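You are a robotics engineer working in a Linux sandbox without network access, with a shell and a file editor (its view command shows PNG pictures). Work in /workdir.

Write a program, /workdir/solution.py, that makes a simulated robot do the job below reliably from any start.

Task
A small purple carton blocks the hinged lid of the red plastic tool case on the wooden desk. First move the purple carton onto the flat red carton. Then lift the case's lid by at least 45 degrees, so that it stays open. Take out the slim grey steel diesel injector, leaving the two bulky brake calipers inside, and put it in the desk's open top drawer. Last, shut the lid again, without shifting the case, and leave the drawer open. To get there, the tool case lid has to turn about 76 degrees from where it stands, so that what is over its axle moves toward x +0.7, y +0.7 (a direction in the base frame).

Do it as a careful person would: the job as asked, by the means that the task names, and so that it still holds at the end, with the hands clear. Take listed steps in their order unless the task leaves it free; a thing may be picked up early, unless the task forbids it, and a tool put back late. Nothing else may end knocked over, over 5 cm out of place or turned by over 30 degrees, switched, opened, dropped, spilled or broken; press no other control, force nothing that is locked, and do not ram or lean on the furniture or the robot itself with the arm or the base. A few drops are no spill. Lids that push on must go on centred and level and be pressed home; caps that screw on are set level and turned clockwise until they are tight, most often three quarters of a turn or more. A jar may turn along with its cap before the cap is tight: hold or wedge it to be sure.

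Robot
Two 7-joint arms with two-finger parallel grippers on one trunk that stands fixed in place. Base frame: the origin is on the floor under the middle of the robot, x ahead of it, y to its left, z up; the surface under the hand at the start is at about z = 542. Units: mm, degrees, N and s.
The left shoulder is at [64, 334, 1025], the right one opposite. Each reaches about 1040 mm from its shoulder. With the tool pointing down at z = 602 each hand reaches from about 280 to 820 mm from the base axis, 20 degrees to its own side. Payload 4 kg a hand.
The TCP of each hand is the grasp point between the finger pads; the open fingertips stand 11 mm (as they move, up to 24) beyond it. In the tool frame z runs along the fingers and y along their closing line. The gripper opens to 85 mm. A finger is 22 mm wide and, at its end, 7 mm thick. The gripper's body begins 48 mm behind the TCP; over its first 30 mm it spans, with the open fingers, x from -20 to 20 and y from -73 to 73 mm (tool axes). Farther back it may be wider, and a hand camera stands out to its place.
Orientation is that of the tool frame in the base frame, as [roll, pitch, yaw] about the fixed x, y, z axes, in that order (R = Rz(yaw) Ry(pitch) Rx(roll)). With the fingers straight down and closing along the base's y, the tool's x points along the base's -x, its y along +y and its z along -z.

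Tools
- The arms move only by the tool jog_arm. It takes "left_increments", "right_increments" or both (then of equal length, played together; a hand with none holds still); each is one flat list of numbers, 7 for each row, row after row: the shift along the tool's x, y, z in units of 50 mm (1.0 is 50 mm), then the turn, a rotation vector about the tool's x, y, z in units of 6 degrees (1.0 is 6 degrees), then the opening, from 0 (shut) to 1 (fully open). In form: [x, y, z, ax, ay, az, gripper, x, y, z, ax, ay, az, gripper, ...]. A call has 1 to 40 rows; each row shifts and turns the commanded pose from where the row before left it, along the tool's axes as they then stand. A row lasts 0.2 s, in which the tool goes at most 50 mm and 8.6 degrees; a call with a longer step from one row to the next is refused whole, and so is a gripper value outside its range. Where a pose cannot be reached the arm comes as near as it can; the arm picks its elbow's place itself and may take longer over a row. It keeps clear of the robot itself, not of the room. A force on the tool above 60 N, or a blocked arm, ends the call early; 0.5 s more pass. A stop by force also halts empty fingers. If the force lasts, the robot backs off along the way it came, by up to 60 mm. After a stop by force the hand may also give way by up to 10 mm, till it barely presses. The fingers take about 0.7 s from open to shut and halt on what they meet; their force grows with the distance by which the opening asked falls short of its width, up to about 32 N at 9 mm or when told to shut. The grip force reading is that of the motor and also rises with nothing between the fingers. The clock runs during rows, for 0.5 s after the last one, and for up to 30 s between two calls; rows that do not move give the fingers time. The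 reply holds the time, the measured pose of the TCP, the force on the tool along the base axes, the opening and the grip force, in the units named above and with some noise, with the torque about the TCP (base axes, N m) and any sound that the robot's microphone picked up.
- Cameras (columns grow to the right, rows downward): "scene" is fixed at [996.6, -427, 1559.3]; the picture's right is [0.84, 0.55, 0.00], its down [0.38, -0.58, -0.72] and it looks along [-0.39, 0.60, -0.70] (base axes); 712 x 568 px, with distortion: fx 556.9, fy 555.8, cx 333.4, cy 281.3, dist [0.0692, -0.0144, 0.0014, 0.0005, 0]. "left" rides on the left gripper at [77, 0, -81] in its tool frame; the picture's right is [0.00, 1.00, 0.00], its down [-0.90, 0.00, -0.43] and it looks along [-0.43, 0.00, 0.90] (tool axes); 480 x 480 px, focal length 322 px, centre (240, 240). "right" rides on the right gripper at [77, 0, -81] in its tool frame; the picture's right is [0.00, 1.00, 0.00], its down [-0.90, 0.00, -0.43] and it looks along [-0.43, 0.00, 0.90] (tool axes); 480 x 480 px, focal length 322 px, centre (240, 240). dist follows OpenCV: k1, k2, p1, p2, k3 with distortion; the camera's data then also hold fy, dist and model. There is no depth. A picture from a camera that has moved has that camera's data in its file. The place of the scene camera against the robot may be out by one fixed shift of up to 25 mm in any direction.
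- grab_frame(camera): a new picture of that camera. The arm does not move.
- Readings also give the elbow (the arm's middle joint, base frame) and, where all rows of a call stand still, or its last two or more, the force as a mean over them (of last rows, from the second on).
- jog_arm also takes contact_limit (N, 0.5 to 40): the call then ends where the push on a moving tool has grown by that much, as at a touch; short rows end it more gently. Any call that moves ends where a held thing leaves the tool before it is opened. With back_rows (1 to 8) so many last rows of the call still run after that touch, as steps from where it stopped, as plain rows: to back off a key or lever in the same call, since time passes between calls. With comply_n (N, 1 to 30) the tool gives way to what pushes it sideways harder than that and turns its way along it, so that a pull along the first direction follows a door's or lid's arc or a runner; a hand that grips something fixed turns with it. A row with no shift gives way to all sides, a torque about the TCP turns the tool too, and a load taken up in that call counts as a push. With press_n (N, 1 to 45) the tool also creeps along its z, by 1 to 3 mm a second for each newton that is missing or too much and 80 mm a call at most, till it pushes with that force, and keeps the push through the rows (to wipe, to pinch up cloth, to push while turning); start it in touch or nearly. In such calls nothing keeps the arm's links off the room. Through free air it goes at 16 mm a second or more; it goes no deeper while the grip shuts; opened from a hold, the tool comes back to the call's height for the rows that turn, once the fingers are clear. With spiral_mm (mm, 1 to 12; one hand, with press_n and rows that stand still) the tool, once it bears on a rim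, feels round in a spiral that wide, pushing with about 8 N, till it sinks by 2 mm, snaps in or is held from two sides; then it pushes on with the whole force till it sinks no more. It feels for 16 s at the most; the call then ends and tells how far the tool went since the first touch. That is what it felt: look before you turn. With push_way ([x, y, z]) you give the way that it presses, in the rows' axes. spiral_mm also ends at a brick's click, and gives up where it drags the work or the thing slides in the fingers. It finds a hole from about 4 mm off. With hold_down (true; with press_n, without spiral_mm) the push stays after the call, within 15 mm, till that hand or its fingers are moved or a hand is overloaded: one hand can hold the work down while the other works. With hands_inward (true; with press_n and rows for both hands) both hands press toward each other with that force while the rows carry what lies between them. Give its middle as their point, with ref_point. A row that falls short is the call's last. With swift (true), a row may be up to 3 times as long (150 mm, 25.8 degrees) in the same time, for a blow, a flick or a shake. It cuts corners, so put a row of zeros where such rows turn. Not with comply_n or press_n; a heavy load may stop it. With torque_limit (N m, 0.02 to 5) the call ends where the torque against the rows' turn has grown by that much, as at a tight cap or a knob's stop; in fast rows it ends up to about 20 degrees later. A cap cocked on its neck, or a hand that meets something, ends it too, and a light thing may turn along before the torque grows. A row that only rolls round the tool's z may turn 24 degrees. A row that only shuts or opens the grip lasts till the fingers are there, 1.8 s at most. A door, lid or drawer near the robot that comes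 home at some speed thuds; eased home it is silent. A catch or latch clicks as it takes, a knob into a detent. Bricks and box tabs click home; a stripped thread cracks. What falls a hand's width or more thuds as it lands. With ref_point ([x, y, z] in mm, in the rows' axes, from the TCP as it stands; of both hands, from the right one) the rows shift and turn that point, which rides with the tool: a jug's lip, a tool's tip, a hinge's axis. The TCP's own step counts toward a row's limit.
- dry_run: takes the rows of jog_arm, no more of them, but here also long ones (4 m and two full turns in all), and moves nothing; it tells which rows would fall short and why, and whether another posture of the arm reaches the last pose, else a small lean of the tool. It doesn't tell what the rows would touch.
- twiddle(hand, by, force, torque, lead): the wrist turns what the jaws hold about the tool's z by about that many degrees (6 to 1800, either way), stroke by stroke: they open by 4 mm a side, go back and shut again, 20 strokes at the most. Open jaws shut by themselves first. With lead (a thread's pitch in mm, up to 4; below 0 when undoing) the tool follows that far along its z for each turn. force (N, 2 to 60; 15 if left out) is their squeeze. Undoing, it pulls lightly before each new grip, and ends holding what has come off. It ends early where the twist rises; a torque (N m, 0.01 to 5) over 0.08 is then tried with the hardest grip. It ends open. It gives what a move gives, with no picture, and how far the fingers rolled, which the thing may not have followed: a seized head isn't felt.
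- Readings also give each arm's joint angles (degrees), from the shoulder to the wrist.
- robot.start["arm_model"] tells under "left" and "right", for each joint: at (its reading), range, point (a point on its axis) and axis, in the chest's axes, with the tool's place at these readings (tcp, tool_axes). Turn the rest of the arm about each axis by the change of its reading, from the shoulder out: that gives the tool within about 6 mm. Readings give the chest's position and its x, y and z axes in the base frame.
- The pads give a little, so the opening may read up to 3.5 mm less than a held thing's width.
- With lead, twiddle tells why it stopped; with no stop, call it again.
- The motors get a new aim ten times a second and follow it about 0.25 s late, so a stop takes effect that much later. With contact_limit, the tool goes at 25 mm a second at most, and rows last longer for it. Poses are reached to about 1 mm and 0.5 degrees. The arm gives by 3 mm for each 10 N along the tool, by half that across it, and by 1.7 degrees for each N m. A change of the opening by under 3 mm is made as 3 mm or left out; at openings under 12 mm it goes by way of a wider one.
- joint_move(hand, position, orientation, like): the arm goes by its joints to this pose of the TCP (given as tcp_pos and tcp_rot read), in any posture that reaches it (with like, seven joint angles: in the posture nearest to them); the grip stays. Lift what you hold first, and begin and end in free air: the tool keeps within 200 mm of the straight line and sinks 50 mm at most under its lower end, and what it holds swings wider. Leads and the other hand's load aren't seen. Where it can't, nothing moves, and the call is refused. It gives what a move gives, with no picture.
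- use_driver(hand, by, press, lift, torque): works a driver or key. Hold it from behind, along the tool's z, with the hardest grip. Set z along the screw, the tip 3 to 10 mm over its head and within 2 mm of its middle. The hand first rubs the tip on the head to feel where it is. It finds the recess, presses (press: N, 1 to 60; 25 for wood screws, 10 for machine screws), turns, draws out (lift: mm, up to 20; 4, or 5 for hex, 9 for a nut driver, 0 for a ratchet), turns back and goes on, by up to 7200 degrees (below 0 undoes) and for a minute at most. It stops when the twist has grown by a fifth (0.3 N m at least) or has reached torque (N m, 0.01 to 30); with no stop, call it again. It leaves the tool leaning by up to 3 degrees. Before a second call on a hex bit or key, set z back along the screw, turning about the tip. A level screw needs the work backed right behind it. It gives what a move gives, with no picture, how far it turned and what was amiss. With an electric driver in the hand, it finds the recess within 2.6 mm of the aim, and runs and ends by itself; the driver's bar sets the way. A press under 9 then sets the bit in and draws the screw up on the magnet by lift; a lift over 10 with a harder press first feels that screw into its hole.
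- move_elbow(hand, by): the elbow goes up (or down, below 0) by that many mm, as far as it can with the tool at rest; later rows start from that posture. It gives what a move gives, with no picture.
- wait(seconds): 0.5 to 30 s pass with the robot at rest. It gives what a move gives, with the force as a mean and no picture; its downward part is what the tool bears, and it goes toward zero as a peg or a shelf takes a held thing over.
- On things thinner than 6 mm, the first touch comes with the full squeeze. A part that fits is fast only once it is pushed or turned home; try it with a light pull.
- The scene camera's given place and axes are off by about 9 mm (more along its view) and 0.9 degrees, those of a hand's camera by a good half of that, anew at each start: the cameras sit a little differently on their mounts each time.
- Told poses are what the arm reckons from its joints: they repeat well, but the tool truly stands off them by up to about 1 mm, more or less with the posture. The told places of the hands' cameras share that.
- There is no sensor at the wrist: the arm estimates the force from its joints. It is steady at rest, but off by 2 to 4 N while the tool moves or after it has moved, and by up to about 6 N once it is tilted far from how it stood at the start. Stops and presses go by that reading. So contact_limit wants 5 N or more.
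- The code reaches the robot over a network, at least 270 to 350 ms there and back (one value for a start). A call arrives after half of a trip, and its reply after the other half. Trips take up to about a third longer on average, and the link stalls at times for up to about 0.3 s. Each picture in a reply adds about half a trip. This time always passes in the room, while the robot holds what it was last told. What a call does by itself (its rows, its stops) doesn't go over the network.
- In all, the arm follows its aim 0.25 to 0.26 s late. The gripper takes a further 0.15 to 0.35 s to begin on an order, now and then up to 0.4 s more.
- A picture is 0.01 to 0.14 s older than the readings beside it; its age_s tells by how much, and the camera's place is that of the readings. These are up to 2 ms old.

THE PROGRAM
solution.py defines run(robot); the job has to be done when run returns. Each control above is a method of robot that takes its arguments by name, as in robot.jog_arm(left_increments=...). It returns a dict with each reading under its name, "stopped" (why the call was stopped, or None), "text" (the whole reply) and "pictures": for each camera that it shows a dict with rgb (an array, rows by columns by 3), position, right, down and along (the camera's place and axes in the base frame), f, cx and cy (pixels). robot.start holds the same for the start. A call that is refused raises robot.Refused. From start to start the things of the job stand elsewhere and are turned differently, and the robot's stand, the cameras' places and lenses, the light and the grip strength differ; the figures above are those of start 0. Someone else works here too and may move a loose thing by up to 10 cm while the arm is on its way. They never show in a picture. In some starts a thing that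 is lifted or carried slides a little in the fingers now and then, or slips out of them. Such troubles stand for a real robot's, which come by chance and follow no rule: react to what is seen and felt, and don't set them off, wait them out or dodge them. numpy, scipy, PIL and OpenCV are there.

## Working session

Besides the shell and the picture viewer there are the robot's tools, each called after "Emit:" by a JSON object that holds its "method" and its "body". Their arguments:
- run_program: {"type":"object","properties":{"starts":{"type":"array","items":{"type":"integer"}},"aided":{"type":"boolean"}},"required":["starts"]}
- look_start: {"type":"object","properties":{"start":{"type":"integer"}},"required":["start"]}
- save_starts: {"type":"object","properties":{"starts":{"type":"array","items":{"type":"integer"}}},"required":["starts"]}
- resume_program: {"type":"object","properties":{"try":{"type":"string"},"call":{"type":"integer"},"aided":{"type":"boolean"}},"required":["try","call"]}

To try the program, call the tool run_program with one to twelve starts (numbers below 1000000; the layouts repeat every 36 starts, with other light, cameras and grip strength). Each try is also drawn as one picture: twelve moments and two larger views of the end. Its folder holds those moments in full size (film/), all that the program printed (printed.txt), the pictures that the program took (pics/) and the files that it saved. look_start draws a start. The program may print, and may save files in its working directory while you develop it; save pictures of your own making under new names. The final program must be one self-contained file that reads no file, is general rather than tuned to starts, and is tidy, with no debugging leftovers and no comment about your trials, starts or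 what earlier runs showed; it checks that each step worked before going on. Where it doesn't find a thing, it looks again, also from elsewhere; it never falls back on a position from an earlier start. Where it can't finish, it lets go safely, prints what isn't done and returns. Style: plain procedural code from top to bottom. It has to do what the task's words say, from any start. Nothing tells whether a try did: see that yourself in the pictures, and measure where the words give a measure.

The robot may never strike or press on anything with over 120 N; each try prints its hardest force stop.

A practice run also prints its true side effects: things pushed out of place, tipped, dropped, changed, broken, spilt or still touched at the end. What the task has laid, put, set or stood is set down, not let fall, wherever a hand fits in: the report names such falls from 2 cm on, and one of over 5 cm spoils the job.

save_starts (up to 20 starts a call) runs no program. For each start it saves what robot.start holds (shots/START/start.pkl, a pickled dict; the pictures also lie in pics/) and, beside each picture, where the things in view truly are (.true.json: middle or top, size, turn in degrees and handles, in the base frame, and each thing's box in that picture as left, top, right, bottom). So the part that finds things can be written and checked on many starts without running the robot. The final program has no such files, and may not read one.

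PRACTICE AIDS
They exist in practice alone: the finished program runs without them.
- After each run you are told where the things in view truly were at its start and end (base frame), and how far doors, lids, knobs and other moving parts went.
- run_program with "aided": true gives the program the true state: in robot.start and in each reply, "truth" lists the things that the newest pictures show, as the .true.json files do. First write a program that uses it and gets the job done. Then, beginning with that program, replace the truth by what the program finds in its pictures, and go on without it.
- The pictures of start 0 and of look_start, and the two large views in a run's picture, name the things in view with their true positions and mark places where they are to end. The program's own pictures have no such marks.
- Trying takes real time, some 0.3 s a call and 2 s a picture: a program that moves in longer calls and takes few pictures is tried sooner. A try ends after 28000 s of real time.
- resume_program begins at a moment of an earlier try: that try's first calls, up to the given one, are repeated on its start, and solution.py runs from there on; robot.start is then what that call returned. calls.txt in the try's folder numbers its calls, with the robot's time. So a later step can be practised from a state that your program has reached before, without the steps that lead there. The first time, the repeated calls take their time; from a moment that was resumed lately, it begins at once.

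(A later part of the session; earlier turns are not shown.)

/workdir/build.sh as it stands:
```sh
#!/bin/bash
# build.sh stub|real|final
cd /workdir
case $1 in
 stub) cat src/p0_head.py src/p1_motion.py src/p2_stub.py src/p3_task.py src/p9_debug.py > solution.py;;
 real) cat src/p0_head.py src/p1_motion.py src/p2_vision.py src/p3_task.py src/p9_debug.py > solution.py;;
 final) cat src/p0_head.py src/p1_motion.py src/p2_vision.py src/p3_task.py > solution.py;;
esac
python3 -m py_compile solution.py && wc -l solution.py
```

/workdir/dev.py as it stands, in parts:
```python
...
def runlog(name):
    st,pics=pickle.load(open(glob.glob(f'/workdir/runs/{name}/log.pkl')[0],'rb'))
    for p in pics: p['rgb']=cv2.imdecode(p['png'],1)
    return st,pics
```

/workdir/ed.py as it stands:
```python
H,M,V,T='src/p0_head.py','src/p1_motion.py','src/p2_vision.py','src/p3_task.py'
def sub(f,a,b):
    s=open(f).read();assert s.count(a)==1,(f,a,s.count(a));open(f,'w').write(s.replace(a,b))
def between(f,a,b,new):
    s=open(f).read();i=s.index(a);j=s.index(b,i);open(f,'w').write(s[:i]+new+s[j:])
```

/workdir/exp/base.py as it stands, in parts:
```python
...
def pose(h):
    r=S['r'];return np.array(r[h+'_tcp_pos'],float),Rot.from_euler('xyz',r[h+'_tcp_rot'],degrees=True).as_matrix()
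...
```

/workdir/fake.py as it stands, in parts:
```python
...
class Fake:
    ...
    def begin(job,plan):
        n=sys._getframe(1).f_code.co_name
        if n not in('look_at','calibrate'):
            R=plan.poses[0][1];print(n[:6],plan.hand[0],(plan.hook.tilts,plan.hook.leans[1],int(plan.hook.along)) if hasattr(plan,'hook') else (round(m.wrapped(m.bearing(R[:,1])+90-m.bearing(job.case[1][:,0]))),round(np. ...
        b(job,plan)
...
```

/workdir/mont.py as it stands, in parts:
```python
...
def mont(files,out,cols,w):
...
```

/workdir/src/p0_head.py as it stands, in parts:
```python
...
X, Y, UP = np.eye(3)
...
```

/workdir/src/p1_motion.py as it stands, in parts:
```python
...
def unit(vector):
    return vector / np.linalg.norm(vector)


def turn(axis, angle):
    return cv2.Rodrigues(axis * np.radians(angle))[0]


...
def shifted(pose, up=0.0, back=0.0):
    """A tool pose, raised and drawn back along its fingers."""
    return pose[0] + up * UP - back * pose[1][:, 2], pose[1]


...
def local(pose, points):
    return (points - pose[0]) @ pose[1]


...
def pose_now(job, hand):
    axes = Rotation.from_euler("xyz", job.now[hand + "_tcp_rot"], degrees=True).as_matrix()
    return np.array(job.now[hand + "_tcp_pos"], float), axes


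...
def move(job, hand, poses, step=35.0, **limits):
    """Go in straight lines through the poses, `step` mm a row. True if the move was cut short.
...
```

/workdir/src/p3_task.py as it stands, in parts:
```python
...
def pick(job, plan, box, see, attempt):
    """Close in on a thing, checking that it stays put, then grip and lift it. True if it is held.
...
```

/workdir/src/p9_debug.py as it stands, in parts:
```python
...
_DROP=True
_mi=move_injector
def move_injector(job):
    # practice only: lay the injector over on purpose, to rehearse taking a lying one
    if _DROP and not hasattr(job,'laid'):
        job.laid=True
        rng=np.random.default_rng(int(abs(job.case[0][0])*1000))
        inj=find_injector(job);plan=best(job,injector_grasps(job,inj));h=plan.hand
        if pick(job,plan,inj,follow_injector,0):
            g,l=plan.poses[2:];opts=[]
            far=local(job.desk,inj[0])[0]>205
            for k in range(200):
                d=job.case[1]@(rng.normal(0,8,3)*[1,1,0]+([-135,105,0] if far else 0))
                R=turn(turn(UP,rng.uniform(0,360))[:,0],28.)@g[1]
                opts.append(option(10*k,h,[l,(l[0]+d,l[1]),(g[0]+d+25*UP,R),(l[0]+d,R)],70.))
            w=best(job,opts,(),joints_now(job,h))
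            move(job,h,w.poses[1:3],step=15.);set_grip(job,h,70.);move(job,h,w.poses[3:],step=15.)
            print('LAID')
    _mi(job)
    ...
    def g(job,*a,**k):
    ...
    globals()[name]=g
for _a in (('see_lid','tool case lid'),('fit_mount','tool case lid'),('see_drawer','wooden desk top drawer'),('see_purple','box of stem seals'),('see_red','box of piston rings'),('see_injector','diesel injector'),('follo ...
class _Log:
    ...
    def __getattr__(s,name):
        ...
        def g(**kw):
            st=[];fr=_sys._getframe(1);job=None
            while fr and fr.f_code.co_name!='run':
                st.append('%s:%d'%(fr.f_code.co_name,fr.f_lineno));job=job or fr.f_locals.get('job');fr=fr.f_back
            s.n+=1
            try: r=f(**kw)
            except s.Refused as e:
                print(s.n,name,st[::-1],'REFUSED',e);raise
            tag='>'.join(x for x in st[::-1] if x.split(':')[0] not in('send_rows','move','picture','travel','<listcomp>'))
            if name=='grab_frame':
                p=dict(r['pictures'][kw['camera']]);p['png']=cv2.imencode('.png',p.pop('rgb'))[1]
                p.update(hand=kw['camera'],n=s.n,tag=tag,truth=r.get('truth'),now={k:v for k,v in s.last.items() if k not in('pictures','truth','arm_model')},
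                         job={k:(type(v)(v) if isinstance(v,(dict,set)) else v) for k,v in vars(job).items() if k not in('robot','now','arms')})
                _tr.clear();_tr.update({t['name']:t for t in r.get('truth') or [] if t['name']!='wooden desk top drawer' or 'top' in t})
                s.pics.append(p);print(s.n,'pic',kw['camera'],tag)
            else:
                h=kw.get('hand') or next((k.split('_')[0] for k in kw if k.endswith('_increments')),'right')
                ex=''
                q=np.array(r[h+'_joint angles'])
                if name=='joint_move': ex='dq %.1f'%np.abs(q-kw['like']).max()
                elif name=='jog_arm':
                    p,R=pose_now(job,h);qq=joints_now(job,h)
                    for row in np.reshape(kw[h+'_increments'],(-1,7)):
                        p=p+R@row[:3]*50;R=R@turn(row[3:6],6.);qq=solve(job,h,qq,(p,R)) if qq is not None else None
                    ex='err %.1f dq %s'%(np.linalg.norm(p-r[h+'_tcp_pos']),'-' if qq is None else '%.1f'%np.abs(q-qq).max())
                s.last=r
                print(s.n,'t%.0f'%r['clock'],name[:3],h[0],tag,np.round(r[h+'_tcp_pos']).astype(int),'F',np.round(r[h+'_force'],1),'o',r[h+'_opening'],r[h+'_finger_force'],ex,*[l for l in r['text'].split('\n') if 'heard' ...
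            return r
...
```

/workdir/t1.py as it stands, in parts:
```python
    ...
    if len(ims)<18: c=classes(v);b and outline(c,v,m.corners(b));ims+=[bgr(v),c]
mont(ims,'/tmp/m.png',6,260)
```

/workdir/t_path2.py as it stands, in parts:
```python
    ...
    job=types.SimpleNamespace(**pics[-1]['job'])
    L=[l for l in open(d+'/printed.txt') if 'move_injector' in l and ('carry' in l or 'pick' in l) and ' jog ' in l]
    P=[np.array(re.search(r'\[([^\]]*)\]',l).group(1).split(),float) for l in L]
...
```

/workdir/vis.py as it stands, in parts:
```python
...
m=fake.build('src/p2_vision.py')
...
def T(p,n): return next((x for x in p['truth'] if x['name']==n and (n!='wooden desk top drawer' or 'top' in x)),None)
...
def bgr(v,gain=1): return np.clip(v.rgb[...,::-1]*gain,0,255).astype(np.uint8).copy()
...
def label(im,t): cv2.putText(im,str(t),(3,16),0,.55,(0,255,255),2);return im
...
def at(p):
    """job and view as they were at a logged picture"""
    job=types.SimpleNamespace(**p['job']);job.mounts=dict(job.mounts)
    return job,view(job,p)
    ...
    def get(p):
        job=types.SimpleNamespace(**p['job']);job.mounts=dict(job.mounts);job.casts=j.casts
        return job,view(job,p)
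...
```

```bash
cd /workdir && export OMP_NUM_THREADS=1 && cat > t_grasp.py <<'E'
from vis import *
import re
ims=[]
for d in sorted(glob.glob('runs/'+sys.argv[1])):
    st,pics=runlog(d[5:]);L={int(l.split()[0]):l for l in open(d+'/printed.txt') if l.split() and l.split()[0].isdigit()}
    for p in pics:
        if 'move_injector' in p['tag'] and 'check' in p['tag'] and 'set_grip' in L.get(p['n']+1,''):
            t=T(p,'diesel injector')
            if not t or t.get('tilt',0)<20: continue
            job,v=at(p);pose=m.pose_now(job,p['hand']);R=pose[1]
            ln=m.turn(m.UP,t['yaw']+90)[:,0]
            print(d[5:],p['n'],'inj in tool',m.local(pose,np.array(t['centre'])).round(1),'len',(ln@R).round(2),'lean %.0f'%np.degrees(np.arcsin(R[2,1])),'open',p['now'][p['hand']+'_opening'])
            for k in range(1,6):
                l=L.get(p['n']+k,'')
                if ' jog ' in l: print('    ',l.split()[4].split('>')[-1],l[l.index('['):].strip()[:110])
            ims.append(label(bgr(v,1.3),d[9:]))
mont(ims,'/tmp/m.png',4,400)
E
python3 t_grasp.py '021_*'; grep -E "move_inj|^V" runs/021_start19/printed.txt | cut -c1-200 | sed -n 12,60p
```

```text
021_start0 83 inj in tool [-15.8   1.2  15.1] len [-0.86 -0.01 -0.5 ] lean 12 open 40.3
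     set_grip:377 [783  50 781] F [-1.2 -0.8  2.6] o 27.0 31.6 err 2.4 dq 0.2
     pick:976 [783  48 859] F [-0.5  0.  -4.3] o 25.8 31.3 err 2.4 dq 0.6
     carry:987 [450  43 862] F [-0.2 -0.1 -0.4] o 18.6 2.0 err 1.3 dq 0.4
     move_injector:1315 [450  43 863] F [ 0.  -0.5 -0.2] o 0.0 23.1 err 18.4 dq 4.1 heard: thud STOP stopped in row 1 (right hand): th
021_start1 85 inj in tool [-11.4   2.   11.2] len [ 0.84 -0.24  0.48] lean 0 open 49.1
     set_grip:377 [787  42 774] F [-1.  -0.1  4.4] o 30.0 23.7 err 1.2 dq 0.2
     pick:976 [786  43 856] F [ 0.6 -0.6 -1.5] o 29.7 23.9 err 1.9 dq 0.7
     carry:987 [520  45 857] F [-0.2 -1.4 -0.8] o 29.7 23.5 err 2.1 dq 0.9
     carry:987 [520  43 604] F [-0.5 -1.7 -1.7] o 29.7 23.7 err 1.5 dq 1.0
     feel:371 [521  44 571] F [-0.1  0.4  1.3] o 29.2 24.2 err 22.1 dq 3.1 STOP stopped in row 27 (right hand): the force on
021_start17 85 inj in tool [-1.6 -1.7 14.4] len [-0.94 -0.03 -0.34] lean -0 open 39.6
     set_grip:377 [708 -17 773] F [-1.8  0.7 -1.4] o 28.8 39.5 err 0.7 dq 0.1
     pick:976 [707 -18 858] F [ 0.2  0.4 -2.4] o 28.8 39.9 err 0.7 dq 0.3
     carry:987 [437  21 856] F [-1.8 -1.9 -3. ] o 28.8 39.8 err 1.6 dq 1.2
     carry:987 [439  23 604] F [-1.3 -1.6 -3.2] o 28.8 39.5 err 2.1 dq 2.2
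     feel:371 [439  23 570] F [-0.6 -0.7 -1.6] o 28.8 39.9 err 20.6 dq 3.0 STOP stopped in row 27 (right hand): the force on
021_start19 91 inj in tool [-13.    0.2  10.1] len [0.87 0.   0.5 ] lean 0 open 40.0
     set_grip:377 [825   8 774] F [-0.2  2.8  1. ] o 28.8 34.1 err 0.5 dq 0.1
     pick:976 [825   6 858] F [-0.1  1.9 -4.7] o 28.8 33.4 err 1.4 dq 0.8
     carry:987 [490   6 859] F [ 1.   1.1 -3.1] o 28.8 34.0 err 1.1 dq 3.8
     carry:987 [490   9 674] F [-0.8  0.5 -0.1] o 0.0 26.8 err 67.2 dq 9.8 heard: thud STOP stopped in row 9 (right hand): th
     move_injector:1315 [490   8 879] F [-0.4  0.8 -2.7] o 0.0 26.6 err 0.6 dq 1.3
021_start24 103 inj in tool [-1.6 -0.1 16.2] len [-0.94 -0.03 -0.34] lean -0 open 40.5
     set_grip:377 [613  48 769] F [ 0.6 -1.   2.7] o 29.2 25.1 err 0.5 dq 0.1
     pick:976 [614  47 830] F [ 0.9  0.  -0.5] o 0.0 18.4 err 27.9 dq 3.5 STOP stopped in row 6 (right hand): the held thing
     set_grip:377 [614  48 830] F [ 1.2  0.5 -0.3] o 40.0 0.1 err 0.3 dq 0.1
     pick:979 [594  34 894] F [1.1 0.8 0.1] o 40.0 0.0 err 0.6 dq 0.4
021_start24 126 inj in tool [-0.4 -1.3 16.9] len [-0.94 -0.04 -0.34] lean 0 open 40.0
     set_grip:377 [623  43 769] F [-1.1  0.7  1.2] o 29.2 24.6 err 0.5 dq 0.7
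     pick:976 [624  44 862] F [ 2.1 -0.2 -0.7] o 29.2 25.3 err 0.7 dq 0.4
     carry:987 [446  37 862] F [ 0.5 -1.1  0.5] o 29.2 24.7 err 0.9 dq 0.9
     carry:987 [446  37 609] F [1.3 0.3 1. ] o 29.2 25.1 err 0.9 dq 0.3
     feel:371 [446  37 571] F [ 1.4 -2.2  1.6] o 29.2 25.0 err 17.5 dq 2.4 STOP stopped in row 29 (right hand): the force on
021_start27 82 inj in tool [-4.  -2.2 15.5] len [ 0.06 -0.98 -0.2 ] lean 12 open 39.6
     set_grip:377 [798 -64 797] F [ 0.4 -1.1  1.7] o 25.2 28.5 err 0.5 dq 0.3
     pick:976 [796 -64 886] F [ 0.3 -0.4 -1.7] o 25.2 29.3 err 1.2 dq 0.6
     carry:987 [440  26 884] F [ 0.9 -0.9 -1.4] o 25.2 28.6 err 2.3 dq 0.9
     carry:987 [437  27 634] F [ 0.3  0.  -0.7] o 25.2 29.1 err 1.6 dq 1.3
     feel:371 [438  27 593] F [-0.8  0.   0.3] o 25.2 29.2 err 14.2 dq 2.1 STOP stopped in row 31 (right hand): the force on
021_start30 103 inj in tool [-4.2 -1.6 19.4] len [-0.94  0.02 -0.34] lean -12 open 40.0
     set_grip:377 [790  37 781] F [-0.1  0.1  2.4] o 26.0 35.9 err 4.0 dq 0.1
     pick:976 [788  39 858] F [-1.3  0.1 -2.8] o 26.0 35.9 err 3.3 dq 1.8
     carry:987 [445  37 862] F [-0.5  1.7 -3.6] o 26.0 36.5 err 1.0 dq 0.6
     carry:987 [445  35 608] F [ 0.2  0.8 -2. ] o 26.0 35.7 err 1.2 dq 0.5
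     feel:371 [446  36 578] F [ 0.6  0.2 -1.8] o 26.0 36.5 err 24.7 dq 9.7 STOP stopped in row 24 (left hand): the force on 
021_start4 105 inj in tool [-3.3  1.7 15.4] len [-0.94 -0.01 -0.35] lean -0 open 40.5
     set_grip:377 [ 601 -358  769] F [ 0.8 -1.  -0.2] o 28.9 41.0 err 1.0 dq 0.1
     pick:976 [ 600 -357  858] F [ 0.5 -0.6 -2.7] o 28.9 41.0 err 0.7 dq 0.8
     carry:987 [ 394 -278  857] F [ 1.4 -2.4 -3.4] o 28.9 40.9 err 0.8 dq 1.6
     carry:987 [ 393 -277  605] F [ 1.3  0.2 -3. ] o 28.9 40.8 err 1.1 dq 1.1
     feel:371 [ 394 -277  573] F [ 0.2 -0.4 -3.3] o 28.9 41.0 err 22.7 dq 3.8 STOP stopped in row 25 (right hand): the force
V see_red [618. 180. 758.] off [0.1 1.  0.5] 
V see_purple [618. 181. 800.] off [-0.1  0.7  0. ] 
V lid 76.6 75.7
58 t144 joi r move_injector:1373>find_injector:1287>look_for_injector:1275>look_at:430>begin:410 [ 726  113 1090] F [-0.4  1.1 -2.8] o 85.2 0.1 dq 2.9 
59 t147 joi r move_injector:1373>find_injector:1287>look_for_injector:1275>look_at:430>begin:410 [792 -56 950] F [ 0.   2.4 -1. ] o 85.2 0.0 dq 0.6 
60 pic right move_injector:1373>find_injector:1287>look_for_injector:1275>look_at:431
61 t153 joi r move_injector:1373>find_injector:1287>look_for_injector:1279>look_at:430>begin:410 [755 -68 904] F [-1.5  0.8 -3.1] o 85.2 0.0 dq 0.2 
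62 t157 joi r move_injector:1373>find_injector:1287>look_for_injector:1279>look_at:430>begin:410 [731  14 928] F [-0.5  0.4 -3. ] o 85.2 0.0 dq 1.8 
63 pic right move_injector:1373>find_injector:1287>look_for_injector:1279>look_at:431
V see_injector [820.  14. 785.] off [-0.2 -0.2  0.1] case [-195.   30.  -14.] yaw -15 tilt 1 true [-195.   30.  -14.] yaw -89 tilt 0
64 t162 joi r move_injector:1374>pick:967>begin:410 [772 -43 893] F [ 0.8  1.6 -1.5] o 85.2 0.1 dq 0.8 
65 t166 joi r move_injector:1374>pick:967>begin:410 [796  -9 902] F [-0.4  1.2 -0.6] o 85.2 0.1 dq 1.0 
66 t168 jog r move_injector:1374>pick:967>begin:411>set_grip:377 [796  -9 901] F [-0.7  1.  -0.3] o 55.2 0.2 err 0.6 dq 0.1 
67 t170 jog r move_injector:1374>pick:968 [809   3 840] F [ 0.1  1.6 -0.3] o 55.2 0.1 err 1.0 dq 0.3 
68 pic right move_injector:1374>pick:969>check:962
V follow_injector [821.  15. 785.] off [0.7 0.6 0.1] case [-194.   30.  -14.] yaw -15 tilt 1 true [-195.   30.  -14.] yaw -89 tilt 0
69 t175 jog r move_injector:1374>pick:972 [822  17 781] F [-1.1  0.7 -0.7] o 55.2 0.0 err 0.6 dq 0.4 
70 pic right move_injector:1374>pick:973>check:962
V follow_injector [821.  16. 785.] off [1.5 1.8 0.1] case [-193.   30.  -14.] yaw -15 tilt 1 true [-195.   30.  -14.] yaw -89 tilt 0
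71 t177 jog r move_injector:1374>pick:974>set_grip:377 [822  16 781] F [-1.3  0.4 -0.9] o 24.8 33.6 err 0.6 dq 0.0 
72 t179 jog r move_injector:1374>pick:976 [822  16 851] F [-0.5  3.8 -1.7] o 0.0 26.8 err 13.7 dq 1.9 STOP stopped in row 6 (right hand): the held thing left the tool; the commanded pose is now the me
73 t182 jog r move_injector:1374>pick:978>set_down:953>set_grip:377 [822  16 851] F [-0.8  3.5 -1.5] o 55.6 0.0 err 0.1 dq 0.1 
74 t183 jog r move_injector:1374>pick:979 [796 -10 901] F [ 0.7  1.7 -2.7] o 55.6 0.0 err 0.7 dq 0.4 
75 t187 joi r move_injector:1384>move_injector:1297>look_in_drawer:1270>look_at:430>begin:410 [ 708 -117  886] F [ 0.5  0.9 -1.2] o 55.6 0.0 dq 1.2 
76 t190 joi r move_injector:1384>move_injector:1297>look_in_drawer:1270>look_at:430>begin:410 [429 -97 849] F [1.1 2.5 0.1] o 55.6 0.0 dq 3.5 
77 t192 jog r move_injector:1384>move_injector:1297>look_in_drawer:1270>look_at:430>begin:411>set_grip:377 [429 -97 849] F [1.1 2.5 0.1] o 85.2 0.0 err 0.2 dq 0.2 
78 pic right move_injector:1384>move_injector:1297>look_in_drawer:1270>look_at:431
79 t197 joi r move_injector:1384>move_injector:1298>find_injector:1287>look_for_injector:1275>look_at:430>begin:410 [ 679 -144  890] F [-0.7  1.  -1.8] o 85.2 0.0 dq 1.9 
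80 t201 joi r move_injector:1384>move_injector:1298>find_injector:1287>look_for_injector:1275>look_at:430>begin:410 [791 -56 950] F [-2.  -0.7 -0.1] o 85.2 0.2 dq 0.8 
81 pic right move_injector:1384>move_injector:1298>find_injector:1287>look_for_injector:1275>look_at:431
82 t207 joi r move_injector:1384>move_injector:1298>find_injector:1287>look_for_injector:1279>look_at:430>begin:410 [755 -66 905] F [-0.6  0.3 -0.3] o 85.2 0.0 dq 0.9 
83 t211 joi r move_injector:1384>move_injector:1298>find_injector:1287>look_for_injector:1279>look_at:430>begin:410 [730  14 928] F [-0.3 -0.5 -4.2] o 85.2 0.0 dq 1.0 
84 pic right move_injector:1384>move_injector:1298>find_injector:1287>look_for_injector:1279>look_at:431
V see_injector [821.   4. 758.] off [ 0.6 -0.1  0.3] case [-202.   22.  -41.] yaw -7 tilt 87 true [-202.   23.  -41.] yaw -7 tilt 90
85 t217 joi r move_injector:1384>move_injector:1309>pick:967>begin:410 [771 -40 895] F [-1.2 -0.2 -1. ] o 85.2 0.1 dq 1.1 
86 t220 joi r move_injector:1384>move_injector:1309>pick:967>begin:410 [798 -13 894] F [-1.7  1.6 -0.5] o 85.2 0.0 dq 1.9 
87 t222 jog r move_injector:1384>move_injector:1309>pick:967>begin:411>set_grip:377 [798 -13 894] F [-1.7  1.7 -0.4] o 40.0 0.2 err 0.5 dq 0.1 
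88 t224 jog r move_injector:1384>move_injector:1309>pick:968 [811  -2 835] F [-0.8  1.6  0.7] o 40.0 0.2 err 0.8 dq 0.3 
89 pic right move_injector:1384>move_injector:1309>pick:969>check:962
V follow_injector [820.   4. 758.] off [0.2 0.3 0.3] case [-202.   23.  -41.] yaw -7 tilt 87 true [-202.   23.  -41.] yaw -7 tilt 90
90 t228 jog r move_injector:1384>move_injector:1309>pick:972 [825   8 773] F [-0.3  2.6  1. ] o 40.0 0.1 err 0.6 dq 0.3 
91 pic right move_injector:1384>move_injector:1309>pick:973>check:962
V follow_injector [821.   3. 758.] off [ 1.  -1.2  0.3] case [-202.   21.  -41.] yaw -7 tilt 87 true [-202.   23.  -41.] yaw -7 tilt 90
92 t231 jog r move_injector:1384>move_injector:1309>pick:974>set_grip:377 [825   8 774] F [-0.2  2.8  1. ] o 28.8 34.1 err 0.5 dq 0.1 
93 t233 jog r move_injector:1384>move_injector:1309>pick:976 [825   6 858] F [-0.1  1.9 -4.7] o 28.8 33.4 err 1.4 dq 0.8 
94 t237 jog r move_injector:1384>move_injector:1310>carry:987 [490   6 859] F [ 1.   1.1 -3.1] o 28.8 34.0 err 1.1 dq 3.8 
95 t239 jog r move_injector:1384>move_injector:1310>carry:987 [490   9 674] F [-0.8  0.5 -0.1] o 0.0 26.8 err 67.2 dq 9.8 heard: thud STOP stopped in row 9 (right hand): the held thing left the tool; 
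96 t242 jog r move_injector:1384>move_injector:1315 [490   8 879] F [-0.4  0.8 -2.7] o 0.0 26.6 err 0.6 dq 1.3 
97 t246 joi r move_injector:1384>move_injector:1317>look_in_drawer:1270>look_at:430>begin:410 [492 -63 869] F [-0.4  0.7 -0.8] o 0.0 26.7 dq 17.3 
```

```bash
cd /workdir && export OMP_NUM_THREADS=1 && python3 - <<'E'
from ed import *
between('src/p9_debug.py',"        if pick(job,plan,inj,follow_injector,0):","    _mi(job)",'''        begin(job,plan);g=shifted(plan.poses[2],28.)
        move(job,h,[plan.poses[1],g],step=15.)
        side=g[1][:,1]*rng.choice([-1,1]);side=unit(side+job.case[1][:,1]*np.sign(side@job.case[1][:,1]))
        move(job,h,[(g[0]+50*side,g[1]),(g[0]+75*side+45*UP,g[1]),(g[0]+75*side+100*UP,g[1])],step=8.)
        print('LAID')
''')
E
./build.sh real
```

```text
1435 solution.py
```

Emit:
{"method": "run_program", "body": {"starts": [15,21,32,33,34,37,46,7,8,22,28,29], "aided": true}}

```text
start 15: the program ran to its end; ended at 259 s after 104 calls; force stops 0; side effects: none; picture: runs/022_start15/film.png
truly, at the start (base frame, mm): box of stem seals middle [893.0, 43.0, 864.0], turned 65.0 degrees; box of piston rings middle [593.0, 248.0, 757.0], turned 132.0 degrees; tool case lid middle [910.0, 132.0, 830.0], turned to -0.0 degrees (shut 0.0, open 105.0); wooden desk top drawer top [531.0, 45.0, 542.0], turned -45.0 degrees; can of copper grease middle [240.0, 549.0, 1249.0], turned -44.0 degrees; brake caliper middle [356.0, 454.0, 957.0], turned -45.0 degrees
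truly, at the end (base frame, mm): box of stem seals middle [594.0, 246.0, 800.0], turned 55.0 degrees; box of piston rings middle [594.0, 248.0, 757.0], turned 132.0 degrees; tool case lid middle [999.0, 221.0, 930.0], turned to 76.3 degrees (shut 0.0, open 105.0); diesel injector middle [866.0, 50.0, 758.0], turned 35.0 degrees; wooden desk top drawer top [531.0, 45.0, 542.0], turned -45.0 degrees; tool case middle [894.0, 116.0, 770.0], turned -45.0 degrees; brake caliper middle [898.0, 216.0, 782.0], turned 45.0 degrees; rusty caliper middle [990.0, 110.0, 782.0], turned 45.0 degrees; can of copper grease middle [240.0, 549.0, 1249.0], turned -44.0 degrees; tin of body filler middle [803.0, 450.0, 775.0], turned -43.0 degrees; second spray bottle trigger middle [960.0, -260.0, 965.0], turned to -0.0 degrees (shut 0.0, open 20.0); can of copper grease middle [176.0, 612.0, 1249.0], turned -43.0 degrees; spray bottle middle [976.0, -226.0, 875.0], turned 65.0 degrees
truly, parts that move: tool case lid turns from 0 (shut) to 105 (open) degrees: -0 at the start, -0 to 76.3 on the way, 76.3 at the end; second spray bottle trigger turns from 0 (shut) to 20 (open) degrees: -0 at the start, -0 to -0 on the way, -0 at the end; wooden desk top drawer slides from 0 (shut) to 332 (open) mm: 260 at the start, 260 to 260 on the way, 260 at the end; wooden desk bottom drawer slides from 0 (shut) to 332 (open) mm: 0 at the start, 0 to 0 on the way, 0 at the end

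start 21: the program ran to its end; ended at 384 s after 142 calls; force stops 0; side effects: none; picture: runs/022_start21/film.png
truly, at the start (base frame, mm): box of stem seals middle [849.0, 81.0, 864.0], turned -92.0 degrees; box of piston rings middle [511.0, 262.0, 757.0], turned -124.0 degrees; tool case lid middle [890.0, 112.0, 830.0], turned to -0.0 degrees (shut 0.0, open 105.0); wooden desk top drawer top [531.0, 45.0, 542.0], turned -45.0 degrees; can of copper grease middle [240.0, 549.0, 1249.0], turned -44.0 degrees; brake caliper middle [356.0, 454.0, 957.0], turned -45.0 degrees; can of copper grease middle [176.0, 612.0, 1249.0], turned -43.0 degrees
truly, at the end (base frame, mm): box of stem seals middle [520.0, 263.0, 800.0], turned -113.0 degrees; box of piston rings middle [511.0, 262.0, 757.0], turned -124.0 degrees; tool case lid middle [890.0, 112.0, 830.0], turned to -0.0 degrees (shut 0.0, open 105.0); diesel injector middle [456.0, 31.0, 555.0], turned -178.0 degrees; wooden desk top drawer top [531.0, 45.0, 542.0], turned -45.0 degrees; can of copper grease middle [240.0, 549.0, 1249.0], turned -44.0 degrees; can of copper grease middle [176.0, 612.0, 1249.0], turned -43.0 degrees
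truly, parts that move: tool case lid turns from 0 (shut) to 105 (open) degrees: -0 at the start, -0 to 77.5 on the way, -0 at the end; second spray bottle trigger turns from 0 (shut) to 20 (open) degrees: -0 at the start, -0 to -0 on the way, -0 at the end; wooden desk top drawer slides from 0 (shut) to 332 (open) mm: 260 at the start, 260 to 260 on the way, 260 at the end; wooden desk bottom drawer slides from 0 (shut) to 332 (open) mm: 0 at the start, 0 to 0 on the way, 0 at the end

start 32: the program ran to its end; ended at 324 s after 117 calls; force stops 0; side effects: none; picture: runs/022_start32/film.png
truly, at the start (base frame, mm): box of stem seals middle [894.0, 31.0, 864.0], turned 171.0 degrees; box of piston rings middle [469.0, 228.0, 757.0], turned 117.0 degrees; tool case lid middle [883.0, -22.0, 830.0], turned to -0.0 degrees (shut 0.0, open 105.0); wooden desk top drawer top [531.0, 45.0, 542.0], turned -45.0 degrees; brake caliper middle [356.0, 454.0, 957.0], turned -45.0 degrees; brake caliper middle [249.0, 560.0, 957.0], turned -44.0 degrees
truly, at the end (base frame, mm): box of stem seals middle [467.0, 230.0, 800.0], turned -159.0 degrees; box of piston rings middle [469.0, 228.0, 757.0], turned 117.0 degrees; tool case lid middle [883.0, -22.0, 830.0], turned to -0.0 degrees (shut 0.0, open 105.0); diesel injector middle [456.0, 40.0, 582.0], turned 28.0 degrees; wooden desk top drawer top [531.0, 45.0, 542.0], turned -45.0 degrees; can of copper grease middle [240.0, 549.0, 1249.0], turned -44.0 degrees
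truly, parts that move: tool case lid turns from 0 (shut) to 105 (open) degrees: -0 at the start, -0 to 77.9 on the way, -0 at the end; second spray bottle trigger turns from 0 (shut) to 20 (open) degrees: -0 at the start, -0 to -0 on the way, -0 at the end; wooden desk top drawer slides from 0 (shut) to 332 (open) mm: 260 at the start, 260 to 260 on the way, 260 at the end; spray bottle trigger turns from 0 (shut) to 20 (open) degrees: -0 at the start, -0 to -0 on the way, -0 at the end

start 33: the program ran to its end; ended at 335 s after 131 calls; force stops 0; side effects: none; picture: runs/022_start33/film.png
truly, at the start (base frame, mm): box of stem seals middle [794.0, 6.0, 864.0], turned 85.0 degrees; box of piston rings middle [651.0, 208.0, 757.0], turned 110.0 degrees; tool case lid middle [888.0, 39.0, 830.0], turned to -0.0 degrees (shut 0.0, open 105.0); wooden desk top drawer top [567.0, 9.0, 542.0], turned -45.0 degrees; brake caliper middle [391.0, 418.0, 957.0], turned -45.0 degrees; can of copper grease middle [276.0, 513.0, 1249.0], turned -44.0 degrees; brake caliper middle [284.0, 525.0, 957.0], turned -44.0 degrees; can of copper grease middle [212.0, 576.0, 1249.0], turned -43.0 degrees
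truly, at the end (base frame, mm): box of stem seals middle [653.0, 211.0, 800.0], turned 76.0 degrees; box of piston rings middle [651.0, 208.0, 757.0], turned 110.0 degrees; tool case lid middle [888.0, 39.0, 830.0], turned to -0.0 degrees (shut 0.0, open 105.0); diesel injector middle [487.0, 2.0, 555.0], turned 38.0 degrees; wooden desk top drawer top [567.0, 9.0, 542.0], turned -45.0 degrees; can of copper grease middle [276.0, 513.0, 1249.0], turned -44.0 degrees; can of copper grease middle [212.0, 576.0, 1249.0], turned -43.0 degrees
truly, parts that move: tool case lid turns from 0 (shut) to 105 (open) degrees: -0 at the start, -0 to 77.6 on the way, -0 at the end; second spray bottle trigger turns from 0 (shut) to 20 (open) degrees: -0 at the start, -0 to -0 on the way, -0 at the end; wooden desk top drawer slides from 0 (shut) to 332 (open) mm: 260 at the start, 260 to 260 on the way, 260 at the end; wooden desk bottom drawer slides from 0 (shut) to 332 (open) mm: 0 at the start, 0 to 0 on the way, 0 at the end

start 34: the program ran to its end; ended at 362 s after 135 calls; force stops 0; side effects: none; picture: runs/022_start34/film.png
truly, at the start (base frame, mm): box of stem seals middle [795.0, 35.0, 864.0], turned 102.0 degrees; box of piston rings middle [509.0, 211.0, 757.0], turned 62.0 degrees; tool case lid middle [783.0, 77.0, 830.0], turned to -0.0 degrees (shut 0.0, open 105.0); wooden desk top drawer top [531.0, 45.0, 542.0], turned -45.0 degrees; brake caliper middle [356.0, 454.0, 957.0], turned -45.0 degrees; brake caliper middle [249.0, 560.0, 957.0], turned -44.0 degrees
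truly, at the end (base frame, mm): box of stem seals middle [508.0, 215.0, 800.0], turned -149.0 degrees; box of piston rings middle [509.0, 211.0, 757.0], turned 62.0 degrees; tool case lid middle [783.0, 77.0, 830.0], turned to -0.0 degrees (shut 0.0, open 105.0); diesel injector middle [443.0, 42.0, 555.0], turned 133.0 degrees; wooden desk top drawer top [531.0, 45.0, 542.0], turned -45.0 degrees; can of copper grease middle [240.0, 549.0, 1249.0], turned -44.0 degrees
truly, parts that move: tool case lid turns from 0 (shut) to 105 (open) degrees: -0 at the start, -0 to 78.5 on the way, -0 at the end; second spray bottle trigger turns from 0 (shut) to 20 (open) degrees: -0 at the start, -0 to -0 on the way, -0 at the end; wooden desk top drawer slides from 0 (shut) to 332 (open) mm: 260 at the start, 260 to 260 on the way, 260 at the end; spray bottle trigger turns from 0 (shut) to 20 (open) degrees: -0 at the start, -0 to -0 on the way, -0 at the end

start 37: the program ran to its end; ended at 358 s after 131 calls; force stops 0; side effects: none; picture: runs/022_start37/film.png
truly, at the start (base frame, mm): box of stem seals middle [869.0, -50.0, 864.0], turned -101.0 degrees; box of piston rings middle [564.0, 254.0, 757.0], turned -62.0 degrees; tool case lid middle [855.0, 77.0, 830.0], turned to -0.0 degrees (shut 0.0, open 105.0); wooden desk top drawer top [602.0, 45.0, 542.0], turned -45.0 degrees; can of copper grease middle [311.0, 549.0, 1249.0], turned -44.0 degrees; brake caliper middle [427.0, 454.0, 957.0], turned -45.0 degrees
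truly, at the end (base frame, mm): box of stem seals middle [575.0, 258.0, 800.0], turned -122.0 degrees; box of piston rings middle [564.0, 254.0, 757.0], turned -62.0 degrees; tool case lid middle [855.0, 77.0, 830.0], turned to -0.0 degrees (shut 0.0, open 105.0); diesel injector middle [516.0, 22.0, 555.0], turned 79.0 degrees; wooden desk top drawer top [602.0, 45.0, 542.0], turned -45.0 degrees; can of copper grease middle [311.0, 549.0, 1249.0], turned -44.0 degrees; can of copper grease middle [247.0, 612.0, 1249.0], turned -43.0 degrees; can of copper grease middle [182.0, 674.0, 1249.0], turned -45.0 degrees; brake caliper middle [427.0, 454.0, 957.0], turned -45.0 degrees
truly, parts that move: tool case lid turns from 0 (shut) to 105 (open) degrees: -0 at the start, -0 to 77.7 on the way, -0 at the end; second spray bottle trigger turns from 0 (shut) to 20 (open) degrees: -0 at the start, -0 to -0 on the way, -0 at the end; wooden desk top drawer slides from 0 (shut) to 332 (open) mm: 260 at the start, 260 to 260 on the way, 260 at the end

start 46: the program ran to its end; ended at 410 s after 148 calls; force stops 0; side effects: none; picture: runs/022_start46/film.png
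truly, at the start (base frame, mm): box of stem seals middle [577.0, -532.0, 864.0], turned -86.0 degrees; box of piston rings middle [502.0, -282.0, 757.0], turned -105.0 degrees; tool case lid middle [648.0, -550.0, 830.0], turned to -0.0 degrees (shut 0.0, open 105.0); wooden desk top drawer top [408.0, -344.0, 542.0], turned -90.0 degrees; can of copper grease middle [558.0, 218.0, 1249.0], turned -89.0 degrees; brake caliper middle [572.0, 69.0, 957.0], turned -90.0 degrees; brake caliper middle [572.0, 220.0, 957.0], turned -89.0 degrees
truly, at the end (base frame, mm): box of stem seals middle [502.0, -283.0, 800.0], turned -86.0 degrees; box of piston rings middle [502.0, -282.0, 757.0], turned -105.0 degrees; tool case lid middle [648.0, -550.0, 830.0], turned to -0.0 degrees (shut 0.0, open 105.0); diesel injector middle [340.0, -272.0, 555.0], turned 10.0 degrees; wooden desk top drawer top [408.0, -344.0, 542.0], turned -90.0 degrees
truly, parts that move: tool case lid turns from 0 (shut) to 105 (open) degrees: -0 at the start, -0 to 77.6 on the way, -0 at the end; second spray bottle trigger turns from 0 (shut) to 20 (open) degrees: -0 at the start, -0 to -0 on the way, -0 at the end; spray bottle trigger turns from 0 (shut) to 20 (open) degrees: -0 at the start, -0 to -0 on the way, -0 at the end; wooden desk top drawer slides from 0 (shut) to 332 (open) mm: 260 at the start, 260 to 260 on the way, 260 at the end

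start 7: the program ran to its end; ended at 349 s after 137 calls; force stops 1, the hardest at 60 N; side effects: none; picture: runs/022_start7/film.png
truly, at the start (base frame, mm): box of stem seals middle [854.0, 58.0, 864.0], turned -51.0 degrees; box of piston rings middle [754.0, 226.0, 757.0], turned -69.0 degrees; tool case lid middle [934.0, 67.0, 830.0], turned to -0.0 degrees (shut 0.0, open 105.0); wooden desk top drawer top [673.0, 45.0, 542.0], turned -45.0 degrees; can of copper grease middle [382.0, 549.0, 1249.0], turned -44.0 degrees; brake caliper middle [497.0, 454.0, 957.0], turned -45.0 degrees; brake caliper middle [390.0, 560.0, 957.0], turned -44.0 degrees
truly, at the end (base frame, mm): box of stem seals middle [751.0, 226.0, 800.0], turned 3.0 degrees; box of piston rings middle [754.0, 226.0, 757.0], turned -69.0 degrees; tool case lid middle [935.0, 67.0, 830.0], turned to -0.0 degrees (shut 0.0, open 105.0); diesel injector middle [591.0, 41.0, 555.0], turned -67.0 degrees; wooden desk top drawer top [673.0, 45.0, 542.0], turned -45.0 degrees; can of copper grease middle [382.0, 549.0, 1249.0], turned -44.0 degrees
truly, parts that move: tool case lid turns from 0 (shut) to 105 (open) degrees: -0 at the start, -0 to 77.3 on the way, -0 at the end; wooden desk top drawer slides from 0 (shut) to 332 (open) mm: 260 at the start, 260 to 260 on the way, 260 at the end; wooden desk bottom drawer slides from 0 (shut) to 332 (open) mm: 0 at the start, 0 to 0 on the way, 0 at the end; second spray bottle trigger turns from 0 (shut) to 20 (open) degrees: -0 at the start, -0 to -0 on the way, -0 at the end

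start 8: the program ran to its end; ended at 324 s after 119 calls; force stops 0; side effects: none; picture: runs/022_start8/film.png
truly, at the start (base frame, mm): box of stem seals middle [852.0, -668.0, 864.0], turned 147.0 degrees; box of piston rings middle [774.0, -330.0, 757.0], turned -120.0 degrees; tool case lid middle [842.0, -600.0, 830.0], turned to -0.0 degrees (shut 0.0, open 105.0); wooden desk top drawer top [557.0, -394.0, 542.0], turned -90.0 degrees; can of copper grease middle [708.0, 168.0, 1249.0], turned -89.0 degrees; brake caliper middle [722.0, 19.0, 957.0], turned -90.0 degrees; brake caliper middle [722.0, 170.0, 957.0], turned -89.0 degrees
truly, at the end (base frame, mm): box of stem seals middle [774.0, -329.0, 800.0], turned 148.0 degrees; box of piston rings middle [774.0, -330.0, 757.0], turned -120.0 degrees; tool case lid middle [842.0, -600.0, 830.0], turned to -0.0 degrees (shut 0.0, open 105.0); diesel injector middle [668.0, -278.0, 555.0], turned -124.0 degrees; wooden desk top drawer top [557.0, -394.0, 542.0], turned -90.0 degrees
truly, parts that move: tool case lid turns from 0 (shut) to 105 (open) degrees: -0 at the start, -0 to 77.7 on the way, -0 at the end; second spray bottle trigger turns from 0 (shut) to 20 (open) degrees: -0 at the start, -0 to -0 on the way, -0 at the end; wooden desk top drawer slides from 0 (shut) to 332 (open) mm: 260 at the start, 260 to 260.2 on the way, 260.1 at the end; wooden desk bottom drawer slides from 0 (shut) to 332 (open) mm: 0 at the start, 0 to 0 on the way, 0 at the end

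start 22: the program ran to its end; ended at 250 s after 98 calls; force stops 0; side effects: none; picture: runs/022_start22/film.png
truly, at the start (base frame, mm): box of stem seals middle [953.0, 121.0, 864.0], turned 47.0 degrees; box of piston rings middle [699.0, 150.0, 757.0], turned -148.0 degrees; tool case lid middle [939.0, 63.0, 830.0], turned to -0.0 degrees (shut 0.0, open 105.0); wooden desk top drawer top [673.0, 45.0, 542.0], turned -45.0 degrees; brake caliper middle [497.0, 454.0, 957.0], turned -45.0 degrees; can of copper grease middle [382.0, 549.0, 1249.0], turned -44.0 degrees; brake caliper middle [390.0, 560.0, 957.0], turned -44.0 degrees
truly, at the end (base frame, mm): box of stem seals middle [698.0, 150.0, 800.0], turned 46.0 degrees; box of piston rings middle [699.0, 150.0, 757.0], turned -148.0 degrees; tool case lid middle [1028.0, 152.0, 930.0], turned to 76.0 degrees (shut 0.0, open 105.0); diesel injector middle [894.0, -14.0, 758.0], turned 50.0 degrees; wooden desk top drawer top [673.0, 45.0, 542.0], turned -45.0 degrees; can of copper grease middle [382.0, 549.0, 1249.0], turned -44.0 degrees; tool case middle [923.0, 47.0, 770.0], turned -45.0 degrees; brake caliper middle [927.0, 147.0, 782.0], turned 45.0 degrees; can of copper grease middle [318.0, 612.0, 1249.0], turned -43.0 degrees; rusty caliper middle [1019.0, 41.0, 782.0], turned 45.0 degrees; can of copper grease middle [252.0, 674.0, 1249.0], turned -45.0 degrees; wooden desk top drawer middle [641.0, 12.0, 593.0], slid to 260.0 (shut 0.0, open 332.0); tin of body filler middle [832.0, 381.0, 775.0], turned -43.0 degrees; hose clip middle [663.0, -8.0, 547.0], turned -44.0 degrees
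truly, parts that move: tool case lid turns from 0 (shut) to 105 (open) degrees: -0 at the start, -0 to 76 on the way, 76 at the end; second spray bottle trigger turns from 0 (shut) to 20 (open) degrees: -0 at the start, -0 to -0 on the way, -0 at the end; wooden desk top drawer slides from 0 (shut) to 332 (open) mm: 260 at the start, 260 to 260 on the way, 260 at the end

start 28: the program ran to its end; ended at 362 s after 140 calls; force stops 0; side effects: none; picture: runs/022_start28/film.png
truly, at the start (base frame, mm): box of stem seals middle [948.0, 337.0, 864.0], turned -169.0 degrees; box of piston rings middle [642.0, 329.0, 757.0], turned 151.0 degrees; tool case lid middle [985.0, 207.0, 830.0], turned to -0.0 degrees (shut 0.0, open 105.0); wooden desk top drawer top [602.0, 115.0, 542.0], turned -45.0 degrees; can of copper grease middle [311.0, 620.0, 1249.0], turned -44.0 degrees; brake caliper middle [427.0, 524.0, 957.0], turned -45.0 degrees; can of copper grease middle [247.0, 682.0, 1249.0], turned -43.0 degrees; brake caliper middle [320.0, 631.0, 957.0], turned -44.0 degrees
truly, at the end (base frame, mm): box of stem seals middle [639.0, 330.0, 800.0], turned -167.0 degrees; box of piston rings middle [642.0, 329.0, 757.0], turned 151.0 degrees; tool case lid middle [985.0, 207.0, 830.0], turned to -0.0 degrees (shut 0.0, open 105.0); diesel injector middle [544.0, 102.0, 555.0], turned 87.0 degrees; wooden desk top drawer top [602.0, 115.0, 542.0], turned -45.0 degrees; can of copper grease middle [311.0, 620.0, 1249.0], turned -44.0 degrees; can of copper grease middle [247.0, 682.0, 1249.0], turned -43.0 degrees; can of copper grease middle [182.0, 745.0, 1249.0], turned -45.0 degrees
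truly, parts that move: tool case lid turns from 0 (shut) to 105 (open) degrees: -0 at the start, -0 to 77.2 on the way, -0 at the end; second spray bottle trigger turns from 0 (shut) to 20 (open) degrees: -0 at the start, -0 to -0 on the way, -0 at the end; wooden desk top drawer slides from 0 (shut) to 332 (open) mm: 260 at the start, 260 to 260 on the way, 260 at the end; wooden desk bottom drawer slides from 0 (shut) to 332 (open) mm: 0 at the start, 0 to 0 on the way, 0 at the end

start 29: the program ran to its end; ended at 359 s after 141 calls; force stops 0; side effects: none; picture: runs/022_start29/film.png
truly, at the start (base frame, mm): box of stem seals middle [853.0, 141.0, 864.0], turned 35.0 degrees; box of piston rings middle [641.0, 174.0, 757.0], turned -52.0 degrees; tool case lid middle [915.0, 137.0, 830.0], turned to -0.0 degrees (shut 0.0, open 105.0); wooden desk top drawer top [567.0, 80.0, 542.0], turned -45.0 degrees; brake caliper middle [391.0, 489.0, 957.0], turned -45.0 degrees; can of copper grease middle [276.0, 584.0, 1249.0], turned -44.0 degrees; brake caliper middle [284.0, 595.0, 957.0], turned -44.0 degrees
truly, at the end (base frame, mm): box of stem seals middle [640.0, 174.0, 800.0], turned 36.0 degrees; box of piston rings middle [641.0, 174.0, 757.0], turned -52.0 degrees; tool case lid middle [915.0, 137.0, 830.0], turned to -0.0 degrees (shut 0.0, open 105.0); diesel injector middle [483.0, 71.0, 555.0], turned 164.0 degrees; wooden desk top drawer top [567.0, 80.0, 542.0], turned -45.0 degrees; can of copper grease middle [276.0, 584.0, 1249.0], turned -44.0 degrees
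truly, parts that move: tool case lid turns from 0 (shut) to 105 (open) degrees: -0 at the start, -0 to 78 on the way, -0 at the end; wooden desk top drawer slides from 0 (shut) to 332 (open) mm: 260 at the start, 260 to 260 on the way, 260 at the end; second spray bottle trigger turns from 0 (shut) to 20 (open) degrees: -0 at the start, -0 to -0 on the way, -0 at the end
```

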